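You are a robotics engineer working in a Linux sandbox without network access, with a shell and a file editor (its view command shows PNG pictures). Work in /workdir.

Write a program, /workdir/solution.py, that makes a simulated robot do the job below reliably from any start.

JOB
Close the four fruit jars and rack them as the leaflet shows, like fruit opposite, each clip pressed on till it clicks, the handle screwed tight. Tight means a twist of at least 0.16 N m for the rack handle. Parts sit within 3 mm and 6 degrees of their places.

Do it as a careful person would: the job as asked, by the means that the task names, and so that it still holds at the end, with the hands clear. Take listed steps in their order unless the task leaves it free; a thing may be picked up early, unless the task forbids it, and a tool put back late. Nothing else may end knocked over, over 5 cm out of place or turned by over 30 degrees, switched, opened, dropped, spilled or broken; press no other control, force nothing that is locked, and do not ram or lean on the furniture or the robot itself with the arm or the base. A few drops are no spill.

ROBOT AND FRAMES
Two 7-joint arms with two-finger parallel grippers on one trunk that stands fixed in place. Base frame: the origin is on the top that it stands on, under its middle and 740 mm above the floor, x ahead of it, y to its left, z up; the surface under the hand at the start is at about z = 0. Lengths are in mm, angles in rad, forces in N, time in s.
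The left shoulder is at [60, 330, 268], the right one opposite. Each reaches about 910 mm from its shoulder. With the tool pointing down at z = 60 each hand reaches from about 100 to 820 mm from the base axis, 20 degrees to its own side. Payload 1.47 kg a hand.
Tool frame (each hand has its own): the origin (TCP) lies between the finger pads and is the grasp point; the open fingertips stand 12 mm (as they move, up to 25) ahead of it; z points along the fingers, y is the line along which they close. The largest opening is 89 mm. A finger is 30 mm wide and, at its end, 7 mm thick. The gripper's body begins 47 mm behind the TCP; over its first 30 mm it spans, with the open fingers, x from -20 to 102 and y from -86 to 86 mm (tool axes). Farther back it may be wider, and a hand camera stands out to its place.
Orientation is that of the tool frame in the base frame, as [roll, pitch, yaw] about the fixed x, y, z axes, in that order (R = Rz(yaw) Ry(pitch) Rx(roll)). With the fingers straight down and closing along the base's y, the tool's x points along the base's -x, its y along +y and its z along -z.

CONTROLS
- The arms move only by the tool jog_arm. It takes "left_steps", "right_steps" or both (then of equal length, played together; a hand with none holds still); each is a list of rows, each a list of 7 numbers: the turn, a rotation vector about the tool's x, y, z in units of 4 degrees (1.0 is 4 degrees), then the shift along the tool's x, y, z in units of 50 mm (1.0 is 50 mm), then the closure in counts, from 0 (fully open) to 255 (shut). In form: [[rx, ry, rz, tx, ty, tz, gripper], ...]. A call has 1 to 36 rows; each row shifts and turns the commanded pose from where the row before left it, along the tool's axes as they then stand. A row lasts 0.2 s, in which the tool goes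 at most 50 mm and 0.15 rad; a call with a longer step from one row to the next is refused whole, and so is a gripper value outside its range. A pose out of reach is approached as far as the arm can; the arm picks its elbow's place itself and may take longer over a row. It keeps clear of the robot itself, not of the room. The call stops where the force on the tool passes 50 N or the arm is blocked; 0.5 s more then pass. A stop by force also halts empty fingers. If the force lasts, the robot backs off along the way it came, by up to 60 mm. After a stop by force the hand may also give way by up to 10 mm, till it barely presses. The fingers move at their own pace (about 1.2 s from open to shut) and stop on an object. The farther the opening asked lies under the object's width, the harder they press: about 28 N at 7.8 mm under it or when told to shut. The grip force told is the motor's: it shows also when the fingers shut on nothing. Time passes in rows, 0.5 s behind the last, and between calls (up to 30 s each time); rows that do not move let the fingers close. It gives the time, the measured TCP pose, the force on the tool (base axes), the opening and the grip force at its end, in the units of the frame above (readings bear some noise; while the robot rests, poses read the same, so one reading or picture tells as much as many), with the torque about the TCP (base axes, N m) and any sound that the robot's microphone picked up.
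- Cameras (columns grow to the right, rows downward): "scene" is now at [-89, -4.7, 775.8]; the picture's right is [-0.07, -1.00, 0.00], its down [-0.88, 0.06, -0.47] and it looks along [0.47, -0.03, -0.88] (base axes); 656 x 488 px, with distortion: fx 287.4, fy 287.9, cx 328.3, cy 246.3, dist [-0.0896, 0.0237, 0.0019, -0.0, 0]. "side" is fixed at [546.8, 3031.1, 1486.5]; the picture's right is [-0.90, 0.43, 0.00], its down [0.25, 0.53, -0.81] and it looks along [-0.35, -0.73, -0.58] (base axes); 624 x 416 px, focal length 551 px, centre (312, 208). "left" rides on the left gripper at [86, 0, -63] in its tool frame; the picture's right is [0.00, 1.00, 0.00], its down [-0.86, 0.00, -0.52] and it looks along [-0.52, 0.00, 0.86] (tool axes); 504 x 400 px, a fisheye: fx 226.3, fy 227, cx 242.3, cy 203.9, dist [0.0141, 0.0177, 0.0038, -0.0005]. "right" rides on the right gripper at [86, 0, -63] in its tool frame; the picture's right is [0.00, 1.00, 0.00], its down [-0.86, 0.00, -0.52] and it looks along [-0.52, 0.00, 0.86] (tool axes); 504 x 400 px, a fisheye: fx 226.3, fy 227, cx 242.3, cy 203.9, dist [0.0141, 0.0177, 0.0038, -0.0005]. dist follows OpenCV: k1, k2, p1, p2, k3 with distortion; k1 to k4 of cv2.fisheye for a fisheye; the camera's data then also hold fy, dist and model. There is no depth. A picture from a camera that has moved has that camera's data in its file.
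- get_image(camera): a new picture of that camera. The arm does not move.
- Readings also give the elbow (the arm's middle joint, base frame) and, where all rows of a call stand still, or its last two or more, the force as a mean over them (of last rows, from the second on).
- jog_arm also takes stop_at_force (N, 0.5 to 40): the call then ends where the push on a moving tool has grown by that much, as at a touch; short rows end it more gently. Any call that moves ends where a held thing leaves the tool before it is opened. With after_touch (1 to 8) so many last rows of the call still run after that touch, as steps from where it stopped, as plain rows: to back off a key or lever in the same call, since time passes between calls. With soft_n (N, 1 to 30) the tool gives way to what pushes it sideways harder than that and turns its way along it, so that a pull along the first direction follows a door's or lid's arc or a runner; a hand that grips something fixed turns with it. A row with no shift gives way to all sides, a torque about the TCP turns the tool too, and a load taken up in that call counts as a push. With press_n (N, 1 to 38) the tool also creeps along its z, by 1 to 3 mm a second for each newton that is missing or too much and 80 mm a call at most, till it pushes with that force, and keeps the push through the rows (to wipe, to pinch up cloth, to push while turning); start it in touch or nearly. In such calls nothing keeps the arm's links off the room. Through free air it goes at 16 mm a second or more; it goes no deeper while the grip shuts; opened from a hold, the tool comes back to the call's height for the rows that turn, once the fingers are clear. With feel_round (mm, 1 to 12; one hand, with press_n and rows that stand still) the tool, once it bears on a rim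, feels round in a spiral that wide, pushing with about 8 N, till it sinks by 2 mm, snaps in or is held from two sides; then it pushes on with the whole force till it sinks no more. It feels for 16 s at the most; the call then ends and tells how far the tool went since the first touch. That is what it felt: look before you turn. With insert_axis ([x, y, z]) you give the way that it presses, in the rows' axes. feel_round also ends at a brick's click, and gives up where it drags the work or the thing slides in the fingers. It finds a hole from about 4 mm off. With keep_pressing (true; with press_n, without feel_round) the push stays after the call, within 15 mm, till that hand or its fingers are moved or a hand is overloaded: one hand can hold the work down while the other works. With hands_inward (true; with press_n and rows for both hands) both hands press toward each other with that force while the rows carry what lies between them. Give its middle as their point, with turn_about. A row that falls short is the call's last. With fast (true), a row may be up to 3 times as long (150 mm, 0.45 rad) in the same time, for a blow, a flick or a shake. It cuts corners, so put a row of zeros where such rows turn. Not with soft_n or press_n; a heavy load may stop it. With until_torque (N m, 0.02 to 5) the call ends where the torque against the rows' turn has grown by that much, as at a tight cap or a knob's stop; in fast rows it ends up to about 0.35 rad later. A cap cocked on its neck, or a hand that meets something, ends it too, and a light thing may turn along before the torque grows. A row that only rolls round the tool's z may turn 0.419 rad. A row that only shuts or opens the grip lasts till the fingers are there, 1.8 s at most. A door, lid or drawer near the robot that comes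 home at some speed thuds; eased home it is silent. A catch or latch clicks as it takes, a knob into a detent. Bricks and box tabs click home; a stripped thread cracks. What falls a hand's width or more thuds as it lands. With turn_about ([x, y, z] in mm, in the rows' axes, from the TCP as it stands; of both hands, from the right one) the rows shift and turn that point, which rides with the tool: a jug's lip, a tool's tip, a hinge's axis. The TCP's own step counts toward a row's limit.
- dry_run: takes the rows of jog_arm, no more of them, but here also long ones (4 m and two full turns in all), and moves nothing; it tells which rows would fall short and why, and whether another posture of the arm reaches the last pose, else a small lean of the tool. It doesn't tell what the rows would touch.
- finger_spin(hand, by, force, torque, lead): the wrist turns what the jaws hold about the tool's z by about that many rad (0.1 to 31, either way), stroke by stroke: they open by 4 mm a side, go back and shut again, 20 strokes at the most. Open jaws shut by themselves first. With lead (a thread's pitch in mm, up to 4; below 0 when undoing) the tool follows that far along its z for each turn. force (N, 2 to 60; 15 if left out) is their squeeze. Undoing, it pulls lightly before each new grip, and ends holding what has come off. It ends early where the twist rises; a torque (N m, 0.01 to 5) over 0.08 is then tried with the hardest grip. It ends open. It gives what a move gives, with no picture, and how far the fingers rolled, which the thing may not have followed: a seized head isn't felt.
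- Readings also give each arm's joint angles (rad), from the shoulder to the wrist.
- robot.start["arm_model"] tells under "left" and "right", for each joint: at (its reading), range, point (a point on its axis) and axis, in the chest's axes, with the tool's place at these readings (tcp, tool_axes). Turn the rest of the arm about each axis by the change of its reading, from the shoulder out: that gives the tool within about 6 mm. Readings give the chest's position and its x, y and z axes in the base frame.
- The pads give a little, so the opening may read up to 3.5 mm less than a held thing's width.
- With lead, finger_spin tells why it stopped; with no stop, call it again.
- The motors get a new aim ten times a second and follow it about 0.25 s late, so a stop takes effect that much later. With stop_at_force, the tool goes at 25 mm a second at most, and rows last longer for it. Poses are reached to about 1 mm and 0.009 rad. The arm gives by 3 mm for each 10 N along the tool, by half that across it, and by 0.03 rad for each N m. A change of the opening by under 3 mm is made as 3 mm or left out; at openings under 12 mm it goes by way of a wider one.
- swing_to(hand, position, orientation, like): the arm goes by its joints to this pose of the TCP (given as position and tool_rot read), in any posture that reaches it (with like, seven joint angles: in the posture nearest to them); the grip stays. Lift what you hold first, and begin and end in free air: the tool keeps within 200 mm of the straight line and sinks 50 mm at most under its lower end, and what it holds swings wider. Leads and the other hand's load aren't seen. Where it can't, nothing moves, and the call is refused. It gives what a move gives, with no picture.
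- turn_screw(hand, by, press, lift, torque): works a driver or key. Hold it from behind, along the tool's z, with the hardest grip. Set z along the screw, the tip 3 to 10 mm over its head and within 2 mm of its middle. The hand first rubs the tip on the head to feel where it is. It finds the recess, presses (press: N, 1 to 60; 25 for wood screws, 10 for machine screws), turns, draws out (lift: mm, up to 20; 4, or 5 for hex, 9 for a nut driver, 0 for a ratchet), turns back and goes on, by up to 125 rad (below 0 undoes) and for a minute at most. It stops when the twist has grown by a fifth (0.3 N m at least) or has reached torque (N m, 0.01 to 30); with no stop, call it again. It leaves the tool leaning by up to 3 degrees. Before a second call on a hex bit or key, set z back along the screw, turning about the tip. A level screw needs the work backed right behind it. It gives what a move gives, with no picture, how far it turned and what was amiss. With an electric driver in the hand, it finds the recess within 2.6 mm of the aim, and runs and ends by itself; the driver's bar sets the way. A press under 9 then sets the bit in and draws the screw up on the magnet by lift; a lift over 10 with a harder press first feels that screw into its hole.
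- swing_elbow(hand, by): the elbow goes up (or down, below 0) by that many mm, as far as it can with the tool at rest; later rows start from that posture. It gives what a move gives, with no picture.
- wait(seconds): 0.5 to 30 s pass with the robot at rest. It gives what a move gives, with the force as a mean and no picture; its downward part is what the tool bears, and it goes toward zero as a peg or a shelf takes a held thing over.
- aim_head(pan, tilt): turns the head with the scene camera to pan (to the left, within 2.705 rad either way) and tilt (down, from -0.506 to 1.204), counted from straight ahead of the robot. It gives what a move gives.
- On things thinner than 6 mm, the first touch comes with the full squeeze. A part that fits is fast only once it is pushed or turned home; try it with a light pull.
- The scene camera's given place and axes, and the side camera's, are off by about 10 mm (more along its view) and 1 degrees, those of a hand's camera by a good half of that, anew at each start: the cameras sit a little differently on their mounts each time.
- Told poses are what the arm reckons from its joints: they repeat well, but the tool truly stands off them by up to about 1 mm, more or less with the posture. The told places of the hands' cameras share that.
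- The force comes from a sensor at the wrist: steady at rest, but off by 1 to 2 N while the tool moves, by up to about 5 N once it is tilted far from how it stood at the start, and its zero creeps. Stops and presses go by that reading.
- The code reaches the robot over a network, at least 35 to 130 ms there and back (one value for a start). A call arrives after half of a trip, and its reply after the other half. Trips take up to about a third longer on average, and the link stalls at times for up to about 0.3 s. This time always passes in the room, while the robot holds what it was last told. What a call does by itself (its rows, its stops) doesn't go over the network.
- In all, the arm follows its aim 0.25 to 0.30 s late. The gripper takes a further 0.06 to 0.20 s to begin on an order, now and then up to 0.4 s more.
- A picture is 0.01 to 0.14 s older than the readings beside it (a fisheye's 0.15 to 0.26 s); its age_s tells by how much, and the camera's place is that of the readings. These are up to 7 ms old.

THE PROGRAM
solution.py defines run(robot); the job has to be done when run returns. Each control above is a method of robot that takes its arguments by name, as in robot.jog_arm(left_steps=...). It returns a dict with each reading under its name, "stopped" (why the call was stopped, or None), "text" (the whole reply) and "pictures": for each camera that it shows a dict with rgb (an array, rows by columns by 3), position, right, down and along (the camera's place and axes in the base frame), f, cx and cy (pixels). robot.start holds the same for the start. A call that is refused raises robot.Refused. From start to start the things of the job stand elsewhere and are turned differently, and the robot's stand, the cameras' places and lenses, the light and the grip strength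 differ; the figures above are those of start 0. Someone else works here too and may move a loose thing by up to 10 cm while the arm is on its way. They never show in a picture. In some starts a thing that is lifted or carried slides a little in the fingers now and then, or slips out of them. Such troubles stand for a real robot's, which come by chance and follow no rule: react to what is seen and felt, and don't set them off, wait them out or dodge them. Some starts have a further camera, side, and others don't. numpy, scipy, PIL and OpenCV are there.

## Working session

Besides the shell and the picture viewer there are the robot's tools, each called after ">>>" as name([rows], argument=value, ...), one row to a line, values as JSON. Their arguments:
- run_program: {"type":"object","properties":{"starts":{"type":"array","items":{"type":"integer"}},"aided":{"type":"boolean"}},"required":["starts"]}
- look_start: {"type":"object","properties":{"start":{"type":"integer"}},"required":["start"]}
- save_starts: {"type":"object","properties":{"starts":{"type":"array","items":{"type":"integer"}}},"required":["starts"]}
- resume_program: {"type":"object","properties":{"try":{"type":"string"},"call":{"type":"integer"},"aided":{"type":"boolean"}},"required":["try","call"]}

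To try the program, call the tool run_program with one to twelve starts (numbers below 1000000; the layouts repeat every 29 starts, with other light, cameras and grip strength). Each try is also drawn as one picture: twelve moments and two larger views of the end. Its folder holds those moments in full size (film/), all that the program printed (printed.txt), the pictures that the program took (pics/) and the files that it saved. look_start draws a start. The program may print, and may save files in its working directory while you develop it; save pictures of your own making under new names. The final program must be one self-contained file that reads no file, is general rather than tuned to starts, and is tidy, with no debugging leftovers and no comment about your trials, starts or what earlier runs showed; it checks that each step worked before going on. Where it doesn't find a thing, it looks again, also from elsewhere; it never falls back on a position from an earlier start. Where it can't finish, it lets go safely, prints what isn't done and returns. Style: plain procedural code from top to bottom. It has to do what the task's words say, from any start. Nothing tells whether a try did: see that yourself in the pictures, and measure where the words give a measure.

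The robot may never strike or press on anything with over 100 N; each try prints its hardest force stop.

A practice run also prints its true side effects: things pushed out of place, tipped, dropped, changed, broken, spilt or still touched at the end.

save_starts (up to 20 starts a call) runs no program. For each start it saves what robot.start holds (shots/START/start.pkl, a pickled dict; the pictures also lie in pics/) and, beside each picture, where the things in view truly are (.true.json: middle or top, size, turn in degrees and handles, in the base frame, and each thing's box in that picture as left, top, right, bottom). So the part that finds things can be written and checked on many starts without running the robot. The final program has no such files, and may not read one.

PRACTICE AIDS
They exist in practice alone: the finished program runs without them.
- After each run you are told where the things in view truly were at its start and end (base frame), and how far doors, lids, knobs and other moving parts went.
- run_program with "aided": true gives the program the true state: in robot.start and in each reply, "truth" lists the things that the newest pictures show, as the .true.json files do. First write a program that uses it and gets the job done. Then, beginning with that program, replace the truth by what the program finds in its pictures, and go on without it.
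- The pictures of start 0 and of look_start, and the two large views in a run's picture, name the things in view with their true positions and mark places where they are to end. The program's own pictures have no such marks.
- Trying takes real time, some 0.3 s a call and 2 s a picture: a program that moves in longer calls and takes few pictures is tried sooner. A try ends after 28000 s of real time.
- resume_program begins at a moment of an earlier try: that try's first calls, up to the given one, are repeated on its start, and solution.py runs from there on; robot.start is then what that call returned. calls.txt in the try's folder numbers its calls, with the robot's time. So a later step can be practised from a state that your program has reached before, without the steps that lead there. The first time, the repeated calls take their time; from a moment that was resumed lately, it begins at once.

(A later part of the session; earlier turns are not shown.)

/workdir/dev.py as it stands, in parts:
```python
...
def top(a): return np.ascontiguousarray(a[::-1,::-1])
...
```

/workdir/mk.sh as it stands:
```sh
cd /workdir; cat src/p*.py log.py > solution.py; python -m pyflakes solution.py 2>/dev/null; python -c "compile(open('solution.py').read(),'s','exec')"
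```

```bash
cd /workdir; cat src/p7_job.py; cat log.py; cat sm.sh
```

```text
# ---------------------------------------------------------------- the steps of the job

def without_load(view):
    """A copy of a view in which the thing in the fingers is blanked out."""
    p, r = view["pose"]
    centres, radii = place_balls(state[view["hand"]]["load"]["balls"], p[None], r[None])
    colour = view["colour"].copy()
    colour[covered(view, centres[0], radii + 2)] = np.nan
    return {**view, "colour": colour}


def bring_to_rack(hand, kind, socket, extra_cost=lambda q: 0):
    """Bring the load over its place in the rack, and return that place as it is seen from there."""
    for _ in range(3):
        before = world["rack"]["at"]
        number = carry_to(hand, rack_places(kind, socket), "the rack", extra_cost)
        view = without_load(take_view(hand))
        if not see_rack([view], 10):
            views = [without_load(view) for view in look_round(hand, before, 380)]
            find_rack(views)
            see_rack(views, 20)
        elif apart(before, world["rack"]["at"]) < 6:
            at, rot, _ = rack_places(kind, socket)[number]
            if kind in ("ring", "lid", "clip"):
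                top = world["rack"]["stacks"][socket][-1]
                seen = fit_round([view], top, at_height(at, SEATS[top]), 4.6)
                at = at + 0.75 * at_height(seen["at"] - at, 0) * (seen["score"] > 0.3)
            return at, rot
    raise Trouble("the rack doesn't stay put")


def add_jar(kind, socket):
    """Put a jar into a socket; if it doesn't show there afterwards, it counts as loose again."""
    def sits(views):
        seen = fit_jar(views, jar, 6) if views else None
        return not views or (seen["score"] > 0.25 and apart(seen["at"], at) < 3.5)

    hand = fetch(kind, socket)
    at, rot = bring_to_rack(hand, kind, socket)
    jar = {"kind": kind, "at": at, **state[hand]["load"]["extras"]}
    seat_load(hand, at, rot, 1.6)
    let_go(hand, 72)
    if not sits([take_view(hand)]) and not sits(look_round(hand, at, 220)):
        miss(kind, at, "doesn't sit right")
    world["rack"]["stacks"][socket].append(kind)


def centre_on_jar(hand, at):
    """Push what lies on a jar to its middle, by shutting the fingers on the flange one way, then across."""
    take_turn(hand)
    grip(hand, 80)
    yaws = range(0, 180, 15)
    for _ in range(2):
        options = [option for yaw in yaws for tilt in (0, -15, 15, -30, 30)
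                   for option in pinches(at_height(at, 63), heading(yaw), turn(heading(yaw), tilt) @ -UP, 56.8, 80,
                                         abs(tilt) / 15)]
        option = hover_at(hand, rank_poses(hand, options), "the jar")
        state["retreat"] = option["p"] + option["back"]
        if settle(hand, option["p"], option["r"]):
            grip(hand, 56)
        let_go(hand, 80)
        yaws = bearing(option["r"][:, 1]) + np.arange(60, 121, 15)


def inspect(socket):
    """Centre what lies on the jar in a socket, and see what that is."""
    at = sockets()[socket]
    hand = hand_near(at)
    centre_on_jar(hand, at)
    views = [take_view(hand)]
    tops = [kind for kind in ("lid", "ring") if lies_on_jar(views, kind, at_height(at, SEATS[kind]))]
    world["rack"]["stacks"][socket][1:] = ["ring", "lid"] if "lid" in tops else tops
    world["doubtful"].discard(socket)


def add_top(kind, socket):
    """Put a ring or a lid onto the jar in a socket."""
    hand = fetch(kind, socket)
    at, rot = bring_to_rack(hand, kind, socket)
    world["doubtful"].add(socket)
    if kind == "lid":
        seat_load(hand, at, rot, 1.6)
    elif touch_down(hand, at, rot, 14) > 5:
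        raise Trouble("something is in the ring's way")
    let_go(hand, 17 if kind == "ring" else 72)
    views, at = [take_view(hand)], at_height(at, SEATS[kind])
    if not lies_on_jar(views, kind, at) or (kind == "ring" and apart(fit_round(views, kind, at, 6)["at"], at) > 2.5):
        raise Trouble(f"the {kind} doesn't sit right")
    world["rack"]["stacks"][socket].append(kind)
    world["doubtful"].discard(socket)


def press_home(hand, rest, across):
    """Press the clip down until it clicks; if it doesn't, nudge it sideways and press again."""
    state["heard"] = False
    for nudge in (1.5, -3, 4.5, -6, 3):
        for _ in range(40):
            push = np.array(reading(hand, "force")) - rest
            stopped = shift(hand, at_height(0.15 * push, -1.5 if push[2] < 38 else -0.7))["stopped"]
            if state["heard"] or stopped or push[2] > 45:
                break
        glide(hand, pose(hand)[0])
        if state["heard"]:
            return
        shift(hand, nudge * across)
    holds = shift(hand, 7 * UP, step=2.0)[f"{hand}_force"][2] < rest[2] - 1.4
    if not holds:
        raise Trouble("the clip doesn't click")
    feel(hand, -9 * UP, 5)


def add_clip(kind, socket):
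    """Press a clip onto the lid in a socket, lying the way the leaflet shows."""
    hand = fetch(kind, socket)
    at, rot = bring_to_rack(hand, kind, socket)
    rest = np.array(reading(hand, "force"))
    if not any(touch_down(hand, at + aside * rot[:, 0], rot, 42) < 20 for aside in (0, 2.5, -2.5, 5, -5)):
        raise Trouble("the clip won't go over the lid")
    press_home(hand, rest, rot[:, 1])
    world["rack"]["stacks"][socket].append(kind)
    let_go(hand, 30)


def wrist_room(hand, q):
    """How many degrees the tool can still turn clockwise, seen from above, on the wrist alone."""
    arm = state[hand]["arm"]
    return float(np.degrees(2.75 - q[6] * np.sign(arm["axes"][6] @ arm["tool"][:, 2])))


def spin(hand, degrees, step=8.0, **options):
    """Turn the tool clockwise about the handle's axis; tells whether the turn was stopped."""
    (p, r), pivot = state[hand]["aim"], world["pivot"]
    n = int(np.ceil(abs(degrees) / step))
    rows = [[*(-UP @ r * degrees / n / 4).tolist(), 0, 0, 0, counts(state[hand]["opening"])]] * n
    reply = command("jog_arm", **{f"{hand}_steps": rows}, turn_about=(at_height(pivot - p, 0) @ r).tolist(), **options)
    swung = turn(UP, -degrees)
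    state[hand]["aim"] = (at_height(pivot + swung @ (p - pivot), pose(hand)[0][2]), swung @ r)
    if reply["stopped"]:
        state[hand]["aim"] = pose(hand)
    return bool(reply["stopped"])


def see_foot(hand):
    """Work out from the place of its foot how the handle leans in the fingers."""
    load, (p, r) = state[hand]["load"], pose(hand)
    foot = fit_round([take_view(hand)], "foot", p + r @ load["at"], 6)
    if foot["score"] > 0.4:
        at, bar = (foot["at"] - p) @ r, load["at"] + HANDLE_LENGTH * load["rot"][:, 2]
        lean = Rotation.align_vectors([unit(bar * (1, 0, 1) - at)], [load["rot"][:, 2]])[0].as_matrix()
        state[hand]["load"] = seated(load, at, lean @ load["rot"])


def start_handle():
    """Set the handle on the stud in the rack's middle, and turn it until it has taken the thread."""
    hand = fetch("handle", None)
    see_foot(hand)
    at, rot = bring_to_rack(hand, "handle", None, lambda q: abs(wrist_room(hand, q) - 300) / 30)
    hanging = reading(hand, "force")[2]
    seat_load(hand, at, rot, 1.3)
    p, r = state[hand]["aim"]
    world["pivot"] = p + r @ state[hand]["load"]["at"]
    spin(hand, min(280, wrist_room(hand, joints(hand))), press_n=4, until_torque=0.09)
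    rest = state[hand]["aim"][0]
    if not any(shift(hand, UP)[f"{hand}_force"][2] < hanging - 3.5 for _ in range(6)):
        raise Trouble("the handle hasn't taken the thread")
    glide(hand, rest)
    state[hand]["load"] = state["retreat"] = None
    world["handle"] = "started"


def screw_down(hand):
    """Turn the handle half a turn at a grip until it is tight."""
    for _ in range(12):
        grip(hand, 86)
        slack, (p, r) = reading(hand, "moment")[2], pose(hand)
        glide(hand, at_height(world["pivot"], p[2]), turn(UP, bearing(-r[:, 0])) @ DOWN)
        if wrist_room(hand, joints(hand)) < 150:
            spin(hand, -180)
        settle(hand, at_height(world["pivot"], p[2]), state[hand]["aim"][1])
        if abs(grip(hand, 0) - 18.4) > 3.5:
            world["handle"] = "loose"
            let_go(hand, 86)
            miss("handle", world["pivot"], "has come off the stud")
        if spin(hand, min(180, wrist_room(hand, joints(hand))), 5.0, press_n=4, until_torque=0.09):
            for _ in range(14):
                spin(hand, 3, press_n=6)
                if reading(hand, "moment")[2] - slack >= 0.24:
                    return
    raise Trouble("the handle doesn't come tight")


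def add_handle():
    if world["handle"] == "loose":
        start_handle()
    hand = state["working"]
    screw_down(hand)
    world["handle"] = "tight"
    p, r = pose(hand)
    world["parts"].append(part_at("handle", at_height(p, 17), turn(UP, bearing(r[:, 0]))))
    let_go(hand, 60)


# ---------------------------------------------------------------- the job

def recover():
    """Get the working hand free and empty, with what it held set down, and look for what is missing."""
    hand = state["working"]
    state[hand]["aim"] = pose(hand)
    if state["retreat"] is not None:
        retreat, state["retreat"] = state["retreat"], None
        glide(hand, retreat, step=12.0)
    load = state[hand]["load"]
    if load:
        p, r = pose(hand)
        part = part_at(load["kind"], p + r @ load["at"], r @ load["rot"])
        set_down(hand, free_spots(part, part["standing"]))
    if state["missing"]:
        (kind, place), state["missing"] = state["missing"], None
        grip(hand, OPEN)
        if not search_near(kind, place) and kind in ("ring", "lid"):
            world["doubtful"] |= {k for k, socket in enumerate(sockets()) if apart(socket, place) < 130}


def persist(step):
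    """Do a step, starting it over when something goes wrong; tells whether it got done."""
    for attempt in range(9):
        try:
            if attempt:
                recover()
            step()
            world["margin"] = 1.0
            return True
        except (Trouble, Missing, ArithmeticError, LookupError, ValueError) as trouble:
            print(f"Starting a step over: {trouble}.")
    return False


def begin(robot):
    """Take over the robot's state, and get a first idea of the room from the pictures at the start."""
    state.update(robot=robot, reading=robot.start, working="right", retreat=None, missing=None, heard=False)
    for hand in HANDS:
        state[hand] = {"arm": load_arm(robot.start, hand), "aim": pose(hand), "rest": joints(hand),
                       "opening": OPEN, "load": None, "mount": np.zeros(6), "refused": [], "parked": False}
    map_room([make_view(hand, robot.start["pictures"][hand]) for hand in HANDS])
    rack = {"kind": "rack", "at": np.array([300.0, -150, 0]), "yaw": 0.0, "stacks": [[], [], [], []]}
    world.update({"rack": rack, "parts": [rack], "handle": "loose", "failed grips": [], "margin": 1.0,
                  "doubtful": set(), "sought": None, "emptied": False,
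                  "heights": np.full(bench_grid(*CLUTTER_AREA, CELL).shape[:2], 150.0)})
    clear_clutter([])


def advance():
    """Put right what is amiss in the rack, if anything is; else do the leaflet's next step."""
    stacks = world["rack"]["stacks"]
    for part in strays():
        return shift_part(part) or make_room(part)
    if world["sought"]:
        sought, world["sought"] = world["sought"], None
        grip(state["working"], OPEN)
        return search_near(*sought)
    for socket in [socket for socket in world["doubtful"] if 0 < len(stacks[socket]) < len(LAYERS)]:
        return inspect(socket)
    for layer, step in enumerate((add_jar, add_top, add_top, add_clip)):
        for socket, kind in enumerate(LAYERS[layer]):
            if len(stacks[socket]) == layer:
                return step(kind, socket)
    return add_handle()


def assemble():
    """Work through the leaflet's steps, up to one that can't be done."""
    for _ in range(60):
        if world["handle"] == "tight" or not persist(advance):
            return


def stand_down():
    """Put down whatever is still held, open the fingers and take the hand clear."""
    hand = state["working"]
    state["missing"] = None
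    if not persist(recover) and state[hand]["load"]:
        for _ in range(8):
            if feel(hand, -70 * UP, 3):
                break
    if state[hand]["load"] or world["handle"] == "started":
        let_go(hand, 80)
    park(hand)


def run(robot):
    begin(robot)
    if persist(survey):
        assemble()
    persist(stand_down)
    for layer, kinds in enumerate(LAYERS):
        lacking = sum(len(stack) <= layer for stack in world["rack"]["stacks"])
        if lacking:
            print(f"Not done: {lacking} of the {kinds[0] if layer else 'jar'}s not in place.")
    if world["handle"] != "tight":
        print("Not done: the handle not screwed tight.")


# ================= dev only
import pickle as _pk, time as _tm, inspect as _in, os as _os, copy as _cp
_LOG=[]; _CALLS=[]; _CK=[]; _REF=[]
def _tag(): return '/'.join([f.function for f in _in.stack()[2:14] if f.function not in('w','run','<module>','persist','assemble','advance','_run_code','run_path','_run_module_code','_run_module_as_main')][::-1])
_mk=make_view
def make_view(hand,picture):
    v=_mk(hand,picture); v['n']=len(_LOG)
    _LOG.append(dict(hand=hand,picture=picture,reading={k:x for k,x in state['reading'].items() if k not in('pictures','text','truth')},mount=state[hand]['mount'].copy(),
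        tag=_tag(),truth=state.get('truth'),load=_cp.deepcopy(state[hand]['load']),parts=_cp.deepcopy(world.get('parts')),call=len(_CALLS)))
    return v
_cmd=command
def command(name,**a):
    try: r=_cmd(name,**a)
    except Trouble as e:
        _REF.append(dict(name=name,args=a,tag=_tag(),reading={k:x for k,x in state['reading'].items() if k not in('pictures','text','truth')},text=str(e))); raise
    if name=='swing_to' and np.abs(joints(a['hand'])-a['like']).max()>0.1: print('   ~',r.get('time'),a['hand'],np.round(a['like'],2).tolist(),np.round(joints(a['hand']),2).tolist(),file=_OUT)
    if 'truth' in r: state['truth']=r['truth']
    h=state['working']
    _CALLS.append(dict(name=name,args=a if name=="swing_to" else None,text=r["text"] if "out of reach" in r["text"] else None,tag=_tag(),hand=h,reading={k:x for k,x in r.items() if k not in('pictures','text','truth')},truth=r.get('truth'),load=_cp.deepcopy(state[h]['load']) if h else None))
    if r.get('heard') or (r.get('stopped') and 'changed by as much' not in r['stopped']): print('   !',r.get('time'),_CALLS[-1]['tag'],r.get('heard'),(r.get('stopped') or '')[:110],file=_OUT)
    return r
def _b(x): return str(x).replace("'",'').replace('kind: ','').replace('at: ','').replace(',','').replace('score: ','s').replace('standing: ','')
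def _r(x):
    if isinstance(x,dict): return {k:_r(v) for k,v in x.items() if k in('kind','at','yaw','standing','score','cost','tilt','top','gap','opening','size')}
    if isinstance(x,np.ndarray): return np.round(x,1).tolist()
    if isinstance(x,(float,np.floating)): return round(float(x),2)
    if isinstance(x,(list,tuple)): return [_r(v) for v in x[:3]]
    return x
def _wrap(name,text):
    f=globals()[name]
    def w(*a,**k):
        t=_tm.process_time()
        try: out=f(*a,**k)
        except (Trouble,Missing) as e: print(f"{state['reading']['time']:.0f}",name,'TROUBLE',e,file=_OUT); raise
        print(f"{state['reading']['time']:.0f} v{len(_LOG)}",name,_b(text(a,out)),f'[{_tm.process_time()-t:.1f}s]',file=_OUT,flush=True); return out
    globals()[name]=w
_OUT=open('trace.txt','w')
_wrap('see_again',lambda a,o:(_r(a[1]),'->',_r(o)))
_wrap('plan_pick',lambda a,o:(a[0]['kind'],a[2],o and (o[0],_r(o[1][0]),'tilt',round(np.degrees(np.arccos(-o[1][0]['r'][2,2]))))))
_wrap('see_rack',lambda a,o:(o,_r(world['rack'])))
_wrap('touch_down',lambda a,o:(_r(a[1]),'high',_r(o)))
_wrap('fit_board',lambda a,o:_r(o))
_wrap('lies_on_jar',lambda a,o:(a[1],o,_r(fit_round(a[0],a[1],a[2],6)['at']-a[2])))
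_wrap('inspect',lambda a,o:(a[0],world['rack']['stacks'][a[0]]))
_wrap('search_near',lambda a,o:(_r(a[1]),[_r(p) for p in parts_of(a[0])]))
_wrap('make_room',lambda a,o:_r(a[0]))
_wrap('spin',lambda a,o:(_r(a[1]),o,'Mz',reading(a[0],'moment')[2],'z',_r(pose(a[0])[0][2]),'F',reading(a[0],'force')))
_wrap('pick',lambda a,o:(_r(state[a[0]]['load']),reading(a[0],'grip_width')))
_wrap('calibrate',lambda a,o:(a[0],len(o),np.round(state[a[0]]['mount'],3).tolist(),_r(world['rack'])))
_wrap('take_stock',lambda a,o:[_r(p) for p in world['parts']])
_wrap('note_clips',lambda a,o:[_r(p) for p in parts_of('clip')])
_wrap('press_home',lambda a,o:(max(c['reading'][a[0]+'_force'][2] for c in _CALLS[-3:]),_r(pose(a[0])[0])))
_wrap('screw_down',lambda a,o:(_r(o),reading(a[0],'moment')))
_ps=persist
def persist(step,*a):
    _CK.append(_pk.dumps(dict(time=state['reading']['time'],step=(step.__name__,a),state={k:({j:y for j,y in x.items() if j!='rays'} if k in HANDS else x) for k,x in state.items() if k not in('robot','reading','truth')},world={k:x for k,x in world.items() if k!='clutter'})))
    print(f"== ck{len(_CK)-1} {state['reading']['time']}",step.__name__,[len(x) for x in world['rack']['stacks']],file=_OUT,flush=True)
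    def traced(*b):
        try: return step(*b)
        except (Trouble,Missing) as e: print(f"{state['reading']['time']:.0f} RETRY",e,file=_OUT,flush=True); raise
        except Exception:
            import traceback; print('RETRY CRASH',traceback.format_exc()[-900:],file=_OUT,flush=True); raise
    return _ps(traced)
_run=run
def run(robot):
    t=_tm.time()
    try:
        if robot.start['time']>1:
            d,k=open('/workdir/resume.txt').read().split(); c=_pk.loads(_pk.load(open(f'/workdir/runs/{d}/log.pkl','rb'))['ck'][int(k)])
            state.update(c['state'],robot=robot,reading=robot.start); world.update(c['world']); clear_clutter([]); [(state[h].setdefault('refused',[]),state[h].setdefault('parked',h!=state['working'])) for h in HANDS]; world.setdefault('doubtful',set()); world.setdefault('sought',None); world.setdefault('emptied',False); world.setdefault('margin',1.0); finish() if 'finish' in globals() else (assemble(),persist(stand_down))
        else: _run(robot)
    finally:
        print('real',round(_tm.time()-t),'cpu',round(_tm.process_time()),file=_OUT,flush=True)
        _pk.dump(dict(start={k:x for k,x in robot.start.items() if k!='pictures'},log=_LOG,calls=_CALLS,refused=_REF,ck=_CK,mounts={h:state[h]['mount'] for h in HANDS},arms={h:state[h]['arm'] for h in HANDS},wood={h:state[h].get('wood') for h in HANDS},world=world),open('log.pkl','wb'))
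#!/bin/sh
# summary of a batch: sh sm.sh 036
for d in runs/$1_*; do echo "## ${d#runs/} $(grep -E '^== ' $d/trace.txt | tail -1 | cut -d' ' -f3)s $(grep '^real' $d/trace.txt) $(grep -h 'Not done' $d/printed.txt | head -1)"; grep -E 'RETRY|^   [!~]|Error' $d/trace.txt | grep -v ' snap' | sed 's/traced\///; s/; the commanded.*//' | cut -c1-${2:-130} | awk '{k=$0; sub(/^[0-9]+/,"",k); if(k!=p) print; p=k}' | head -${3:-8}; done
```

```bash
cd /workdir; sh mk.sh; python -m pyflakes solution.py 2>&1 | head; python -c "import ast;ast.parse(open('solution.py').read())"; cat dev.py; cat t27.py | head -60; cat t47.py
```

```text
python3.13: No module named pyflakes
# offline harness: exec(open('dev.py').read())
import glob,pickle,json,time,os,sys
for _f in sorted(glob.glob('/workdir/src/p*.py')): exec(compile(open(_f).read(),_f,'exec'))
def begin_off(st):
    state.clear(); world.clear(); state.update(robot=None,reading=st)
    for h in HANDS:
        state[h]=dict(arm=load_arm(st,h),load=None,opening=88.8,mount=np.zeros(6),refused=[],parked=True,rest=joints(h)); state[h]['aim']=pose(h)
def truth(s):
    T={}
    for f in glob.glob(f'/workdir/shots/{s%29}/pics/*.true.json'):
        for t in json.load(open(f))['things']: T[(t['name'],tuple(t['centre']))]=t
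    return list(T.values())
def start_of(s): return pickle.load(open(f'/workdir/shots/{s}/start.pkl','rb'))
def grid(ims,cols,out='/workdir/v/a.png'):
    ims=[np.dstack([i]*3) if i.ndim==2 else i for i in ims]
    h=max(i.shape[0] for i in ims)+2; w=max(i.shape[1] for i in ims)+2
    M=np.zeros((-(-len(ims)//cols)*h,cols*w,3),np.uint8)
    for k,i in enumerate(ims): M[k//cols*h:k//cols*h+i.shape[0],k%cols*w:k%cols*w+i.shape[1]]=i
    cv2.imwrite(out,M)
def u8(a,lo=0,hi=1): return np.nan_to_num(np.clip((a-lo)/(hi-lo),0,1)*255).astype(np.uint8)
def label(im,t):
    im=np.ascontiguousarray(im); cv2.putText(im,str(t),(3,13),0,0.45,(0,0,0),3); cv2.putText(im,str(t),(3,13),0,0.45,(0,255,255),1); return im
def top(a): return np.ascontiguousarray(a[::-1,::-1])
def load_log(d): return pickle.load(open(f'/workdir/runs/{d}/log.pkl','rb'))
def load_run(d,final=True,only=None):
    L=load_log(d); st=L['start']
    if 'arm_model' not in st: st={**st,'arm_model':start_of(0)['arm_model']}
    begin_off(st); V=[]
    for h in HANDS:
        if 'arms' in L: state[h]['arm']=L['arms'][h]
        if L.get('wood',{}).get(h) is not None: state[h]['wood']=L['wood'][h]
    for n,e in enumerate(L['log']):
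        if only and not only(n,e): continue
        state['reading']=e['reading']
        for h in HANDS: state[h]['mount']=L['mounts'][h] if final else e['mount']
        v=make_view(e['hand'],e['picture']); v.update(n=n,**{k:e.get(k) for k in('tag','reading','truth','load','parts','call')}); V.append(v)
    world.update(L['world']); world.setdefault('margin',1.0); return V
def at_view(v):
    state['reading']=v['reading']; state[v['hand']]['load']=v['load']; state['working']=v['hand']
    if v['parts']:
        import copy; world['parts']=copy.deepcopy(v['parts']); world['rack']=world['parts'][0]
NAMES={'cherry':'cherry jar','plum':'yellow plum jar','lid':'glass lid','ring':'rubber ring','clip':'spring clip','rack':'preserving rack'}
def nearest(T,kind,p): 
    return min((t for t in T if t['name']==NAMES[kind]),key=lambda t:np.linalg.norm(np.array(t['centre'])-p))
def tool_of(rd,h): return np.array(rd[h+'_position']),Rotation.from_euler('xyz',rd[h+'_tool_rot']).as_matrix()
def rgbf(v):
    im=v['rgb'][:,:,::-1].astype(np.float32); im[np.isnan(v['colour'][...,0])]=np.nan; return im
def over(v,curves,cen,half=50,sc=4,gain=1.3,img=None):
    u=np.round(project(v,np.array(cen,float))).astype(int); x0,y0=u-half
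    M=np.float32([[sc,0,-x0*sc+sc/2-.5],[0,sc,-y0*sc+sc/2-.5]])
    src=v['rgb'][:,:,::-1].copy() if img is None else np.dstack([img]*3)
    im=cv2.warpAffine(src,M,(int(2*half*sc),int(2*half*sc)),flags=cv2.INTER_CUBIC)
    im=np.clip(im*float(gain),0,255).astype(np.uint8)
    cols=[(0,255,255),(255,255,0),(255,0,255),(0,255,0),(0,0,255),(255,100,0)]
    for k,C in enumerate(curves):
        for q in project(v,np.array(C,float)).reshape(-1,2)@M[:,:2].T+M[:,2]: cv2.circle(im,tuple(np.round(q*4).astype(int)),4,cols[k%6],-1,cv2.LINE_AA,2)
    return im
def brief(x):
    if isinstance(x,dict): return '{'+' '.join(f"{brief(v)}" if k in('kind','at') else f"{k}={brief(v)}" for k,v in x.items() if k not in('balls','rot','r','q','back'))+'}'
    if isinstance(x,(bool,np.bool_,str)) or x is None: return str(x)
    if isinstance(x,(float,np.floating)): return f'{x:.2f}' if abs(x)<2 else f'{x:.1f}'
    if isinstance(x,(list,tuple,np.ndarray)): return '['+' '.join(brief(v) for v in x)+']'
    return str(x)
def load_ck(d,k):
    L=load_log(d); c=pickle.loads(L['ck'][k]); state.clear(); world.clear(); state.update(c['state']); world.update(c['world'])
    state['reading']=[x['reading'] for x in L['calls'] if x['reading'].get('time')==c['time'] and 'left_position' in x['reading']][-1]; clear_clutter([]); [(state[h].setdefault('refused',[]),state[h].setdefault('parked',h!=state['working'])) for h in HANDS]; world.setdefault('doubtful',set()); world.setdefault('sought',None); world.setdefault('emptied',False); world.setdefault('margin',1.0); return L
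# kinematic dry run of the planner on the true layouts
exec(open('dev.py').read())
class R: Refused=KeyError
def command(name,**a):
    if name=='swing_to':
        h=a['hand']; rd=state['reading']=dict(state['reading']); rd[h+'_joint angles']=a['like']; rd[h+'_position']=a['position']; rd[h+'_tool_rot']=a['orientation']; state['swings']+=1
    return {**state['reading'],'stopped':None}
def grip(hand,w): state['reading']={**state['reading'],hand+'_grip_width':w}; state[hand]['opening']=w; return w
def check_grip(hand): pass
def tag(h,o): return f"{h[0]}{np.degrees(np.arccos(min(1,-o['r'][2,2]))):.0f}{'F'*int(abs(joints(h)[4])>2.2)}"
def pick(hand,part,grips):
    take_turn(hand); grip(hand,grips[0]['opening']); o=hover_at(hand,grips,'pick'); forget(part); grip(hand,o['size']); state[hand]['load']=as_load(part,o,o['p'],o['r']); out.append(tag(hand,o))
def set_down(hand,places):
    load=state[hand]['load']; at,rot,_=places[carry_to(hand,places,'spot')]; world['parts'].append(part_at(load['kind'],at,rot)); state[hand]['load']=None; out.append('>'+tag(hand,dict(r=pose(hand)[1])))
def search_for(k,t): pass
DBG=os.environ.get("DBG")
if DBG: exec(open(DBG).read())
for s in map(int,sys.argv[1:]):
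    t0=time.time(); st=start_of(s); r=R(); r.start=st; state.clear(); world.clear(); begin(r); state['swings']=0; world['heights'][:]=0; clear_clutter([]); T=truth(s); out=[]
    for h in HANDS: state[h]['mount']=np.full(6,1e-6)
    K={v:k for k,v in NAMES.items()}
    for t in T:
        k=K.get(t['name']); c=np.array(t['centre'])
        if k=='rack': world['rack'].update(at=at_height(c,0),yaw=(t['yaw']+45)%90-45)
        elif k=='clip': up=t['tilt']<45; world['parts'].append(dict(kind=k,at=at_height(c,0)+(0 if up else 7.5)*heading(t['yaw']+90),yaw=t['yaw'],standing=up))
        elif k: world['parts'].append(dict(kind=k,at=at_height(c,16*(k=='ring')))); ry=t['yaw'] if k=='ring' else locals().get('ry')
    world['parts'].append(dict(kind='board',at=at_height(np.mean([p['at'] for p in parts_of('ring')],0),0),yaw=ry+90))
    take_turn('left'); take_turn('right'); n=len(parts_of('clip'))
    for layer,kinds in enumerate(LAYERS+(('handle',),)):
        out.append('|')
        for socket,kind in enumerate(kinds):
            if kind=='handle' or kind=='clip' and socket>=n:
                p=part_at(kind,np.array([2000.,0,0]),np.eye(3)); world['parts'].append(part_at(kind,*free_spots(p,True)[0][:2]))
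            try:
                h=fetch(kind,socket); carry_to(h,rack_places(kind,socket),'rack'); out.append('='+tag(h,dict(r=pose(h)[1]))+' ')
            except Trouble as e: out.append(f'[!{kind}{socket} {e}] ')
            state[state['working']]['load']=None
            if kind!='handle': world['rack']['stacks'][socket].append(kind)
    print(s,brief(world['rack']['at'][:2]),''.join(out),f"{time.time()-t0:.0f}s",flush=True)
exec(open('dev.py').read())
d,t0,t1,name=sys.argv[1],float(sys.argv[2]),float(sys.argv[3]),NAMES[sys.argv[4]]
L=load_log(d); t=0
for c in L['calls']:
    r=c['reading']; t=r.get('time',t)
    if t0<=t<=t1:
        h=c['hand']; p=r.get(h+'_position'); 
        if p: P=np.array(p)
        T=[x for x in c['truth'] or [] if x['name']==name]
        x=min(T,key=lambda x:np.linalg.norm(np.array(x['centre'])-P)) if T else {}
        print(t,'/'.join(c['tag'].split('/')[-2:]),p and brief(p),r.get(h+'_grip_width'),r.get(h+'_finger_force'),r.get(h+'_force'),x.get('centre'),x.get('tilt'),(r.get('stopped') or '')[:60],r.get('heard') or '')
```

```bash
cd /workdir; cat > names.py <<'E'
import ast,builtins,sys,symtable
src=open(sys.argv[1]).read(); top=symtable.symtable(src,'x','exec'); G={s.get_name() for s in top.get_symbols() if s.is_assigned() or s.is_imported() or s.is_namespace()}|set(dir(builtins))
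used=set()
def walk(t):
    for s in t.get_symbols():
        if s.is_referenced() and (s.is_global() or t is top):
            used.add(s.get_name())
            if s.get_name() not in G: print('undefined',s.get_name(),'in',t.get_name())
        if t.get_type()=='function' and s.is_local() and not s.is_referenced() and not s.get_name().startswith(('_','.')) and not any(s.get_name() in c.get_identifiers() for c in t.get_children()): print('unused local',s.get_name(),'in',t.get_name())
    for c in t.get_children(): walk(c)
walk(top); print('unused globals',sorted(G-set(dir(builtins))-used))
for n,l in enumerate(src.splitlines(),1):
    if len(l)>120: print('long',n,len(l))
E
cat src/p*.py > /tmp/s.py; python names.py /tmp/s.py; timeout 500 python t27.py 26 27
```

```text
unused local skip in gap_to_room
unused local skip in rank_poses
unused local extra in rank_poses
unused local total in rank_poses
unused local key in genexpr
unused local tip in finger_cover
unused local y in finger_cover
unused local s in finger_cover
unused local score in best_fit
unused local points in find_leaflets
unused local labels in find_leaflets
unused local image_of in mosaic
unused local grid in mosaic
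unused local holes in misfit
unused local edge in rim_score
unused local blur in rim_score
unused local sign in rim_score
unused local centre in best_views
unused local middle in lies_on_jar
unused local radius in arches
unused local span in arches
unused local z in strokes
unused local side in strokes
unused local views in stroke_score
unused local lift in stroke_score
unused local views in spot_strokes
unused local standing in spot_clips
unused local yaw in fit_board
unused local score in fit_board
unused local score in fit_handle
unused local normals in solids_of
unused local place in hand_near
unused local yaw in about
unused local cost in about
unused local hand in look_round
unused local target in look_round
unused local distance in look_round
unused local kind in parts_of
unused local parts in forget
unused local rot in round_grips
unused local at in all_round
unused local rot in all_round
unused local cost in all_round
unused local at in free_spots
unused local middle in free_spots
unused local height in free_spots
unused local k in genexpr
unused local key in genexpr
unused local q in lambda
unused local q in lambda
unused local at in centre_on_jar
unused local views in inspect
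unused globals ['run']
long 260 121
long 892 122
long 898 122
long 920 123
long 1660 122
26 [332.0 -60.0] |r30=r30 r0=r0 r0=r0 r0=r0 |r0=r0 r0=r0 l0=l0 l0=l0 |l0=l0 l0=l0 l0=l0 l0=l0 |l0>l0l30>l60l0=l0 l22>l68l0=l0 r30>r60r0=r0 r0=r0 |r0=r0  18s
27 [371.0 -103.0] |r0=r0 r0=r0 r0=r0 r0=r0 |r0=r0 r0=r0 r0=r0 r0=r0 |r0=r0 r0=r0 r0=r0 r0=r0 |l22>l68l0=l0 l22>l68l0=l0 l30>l30l30>l60l0=l0 l0=l0 |l0=l0  15s
```

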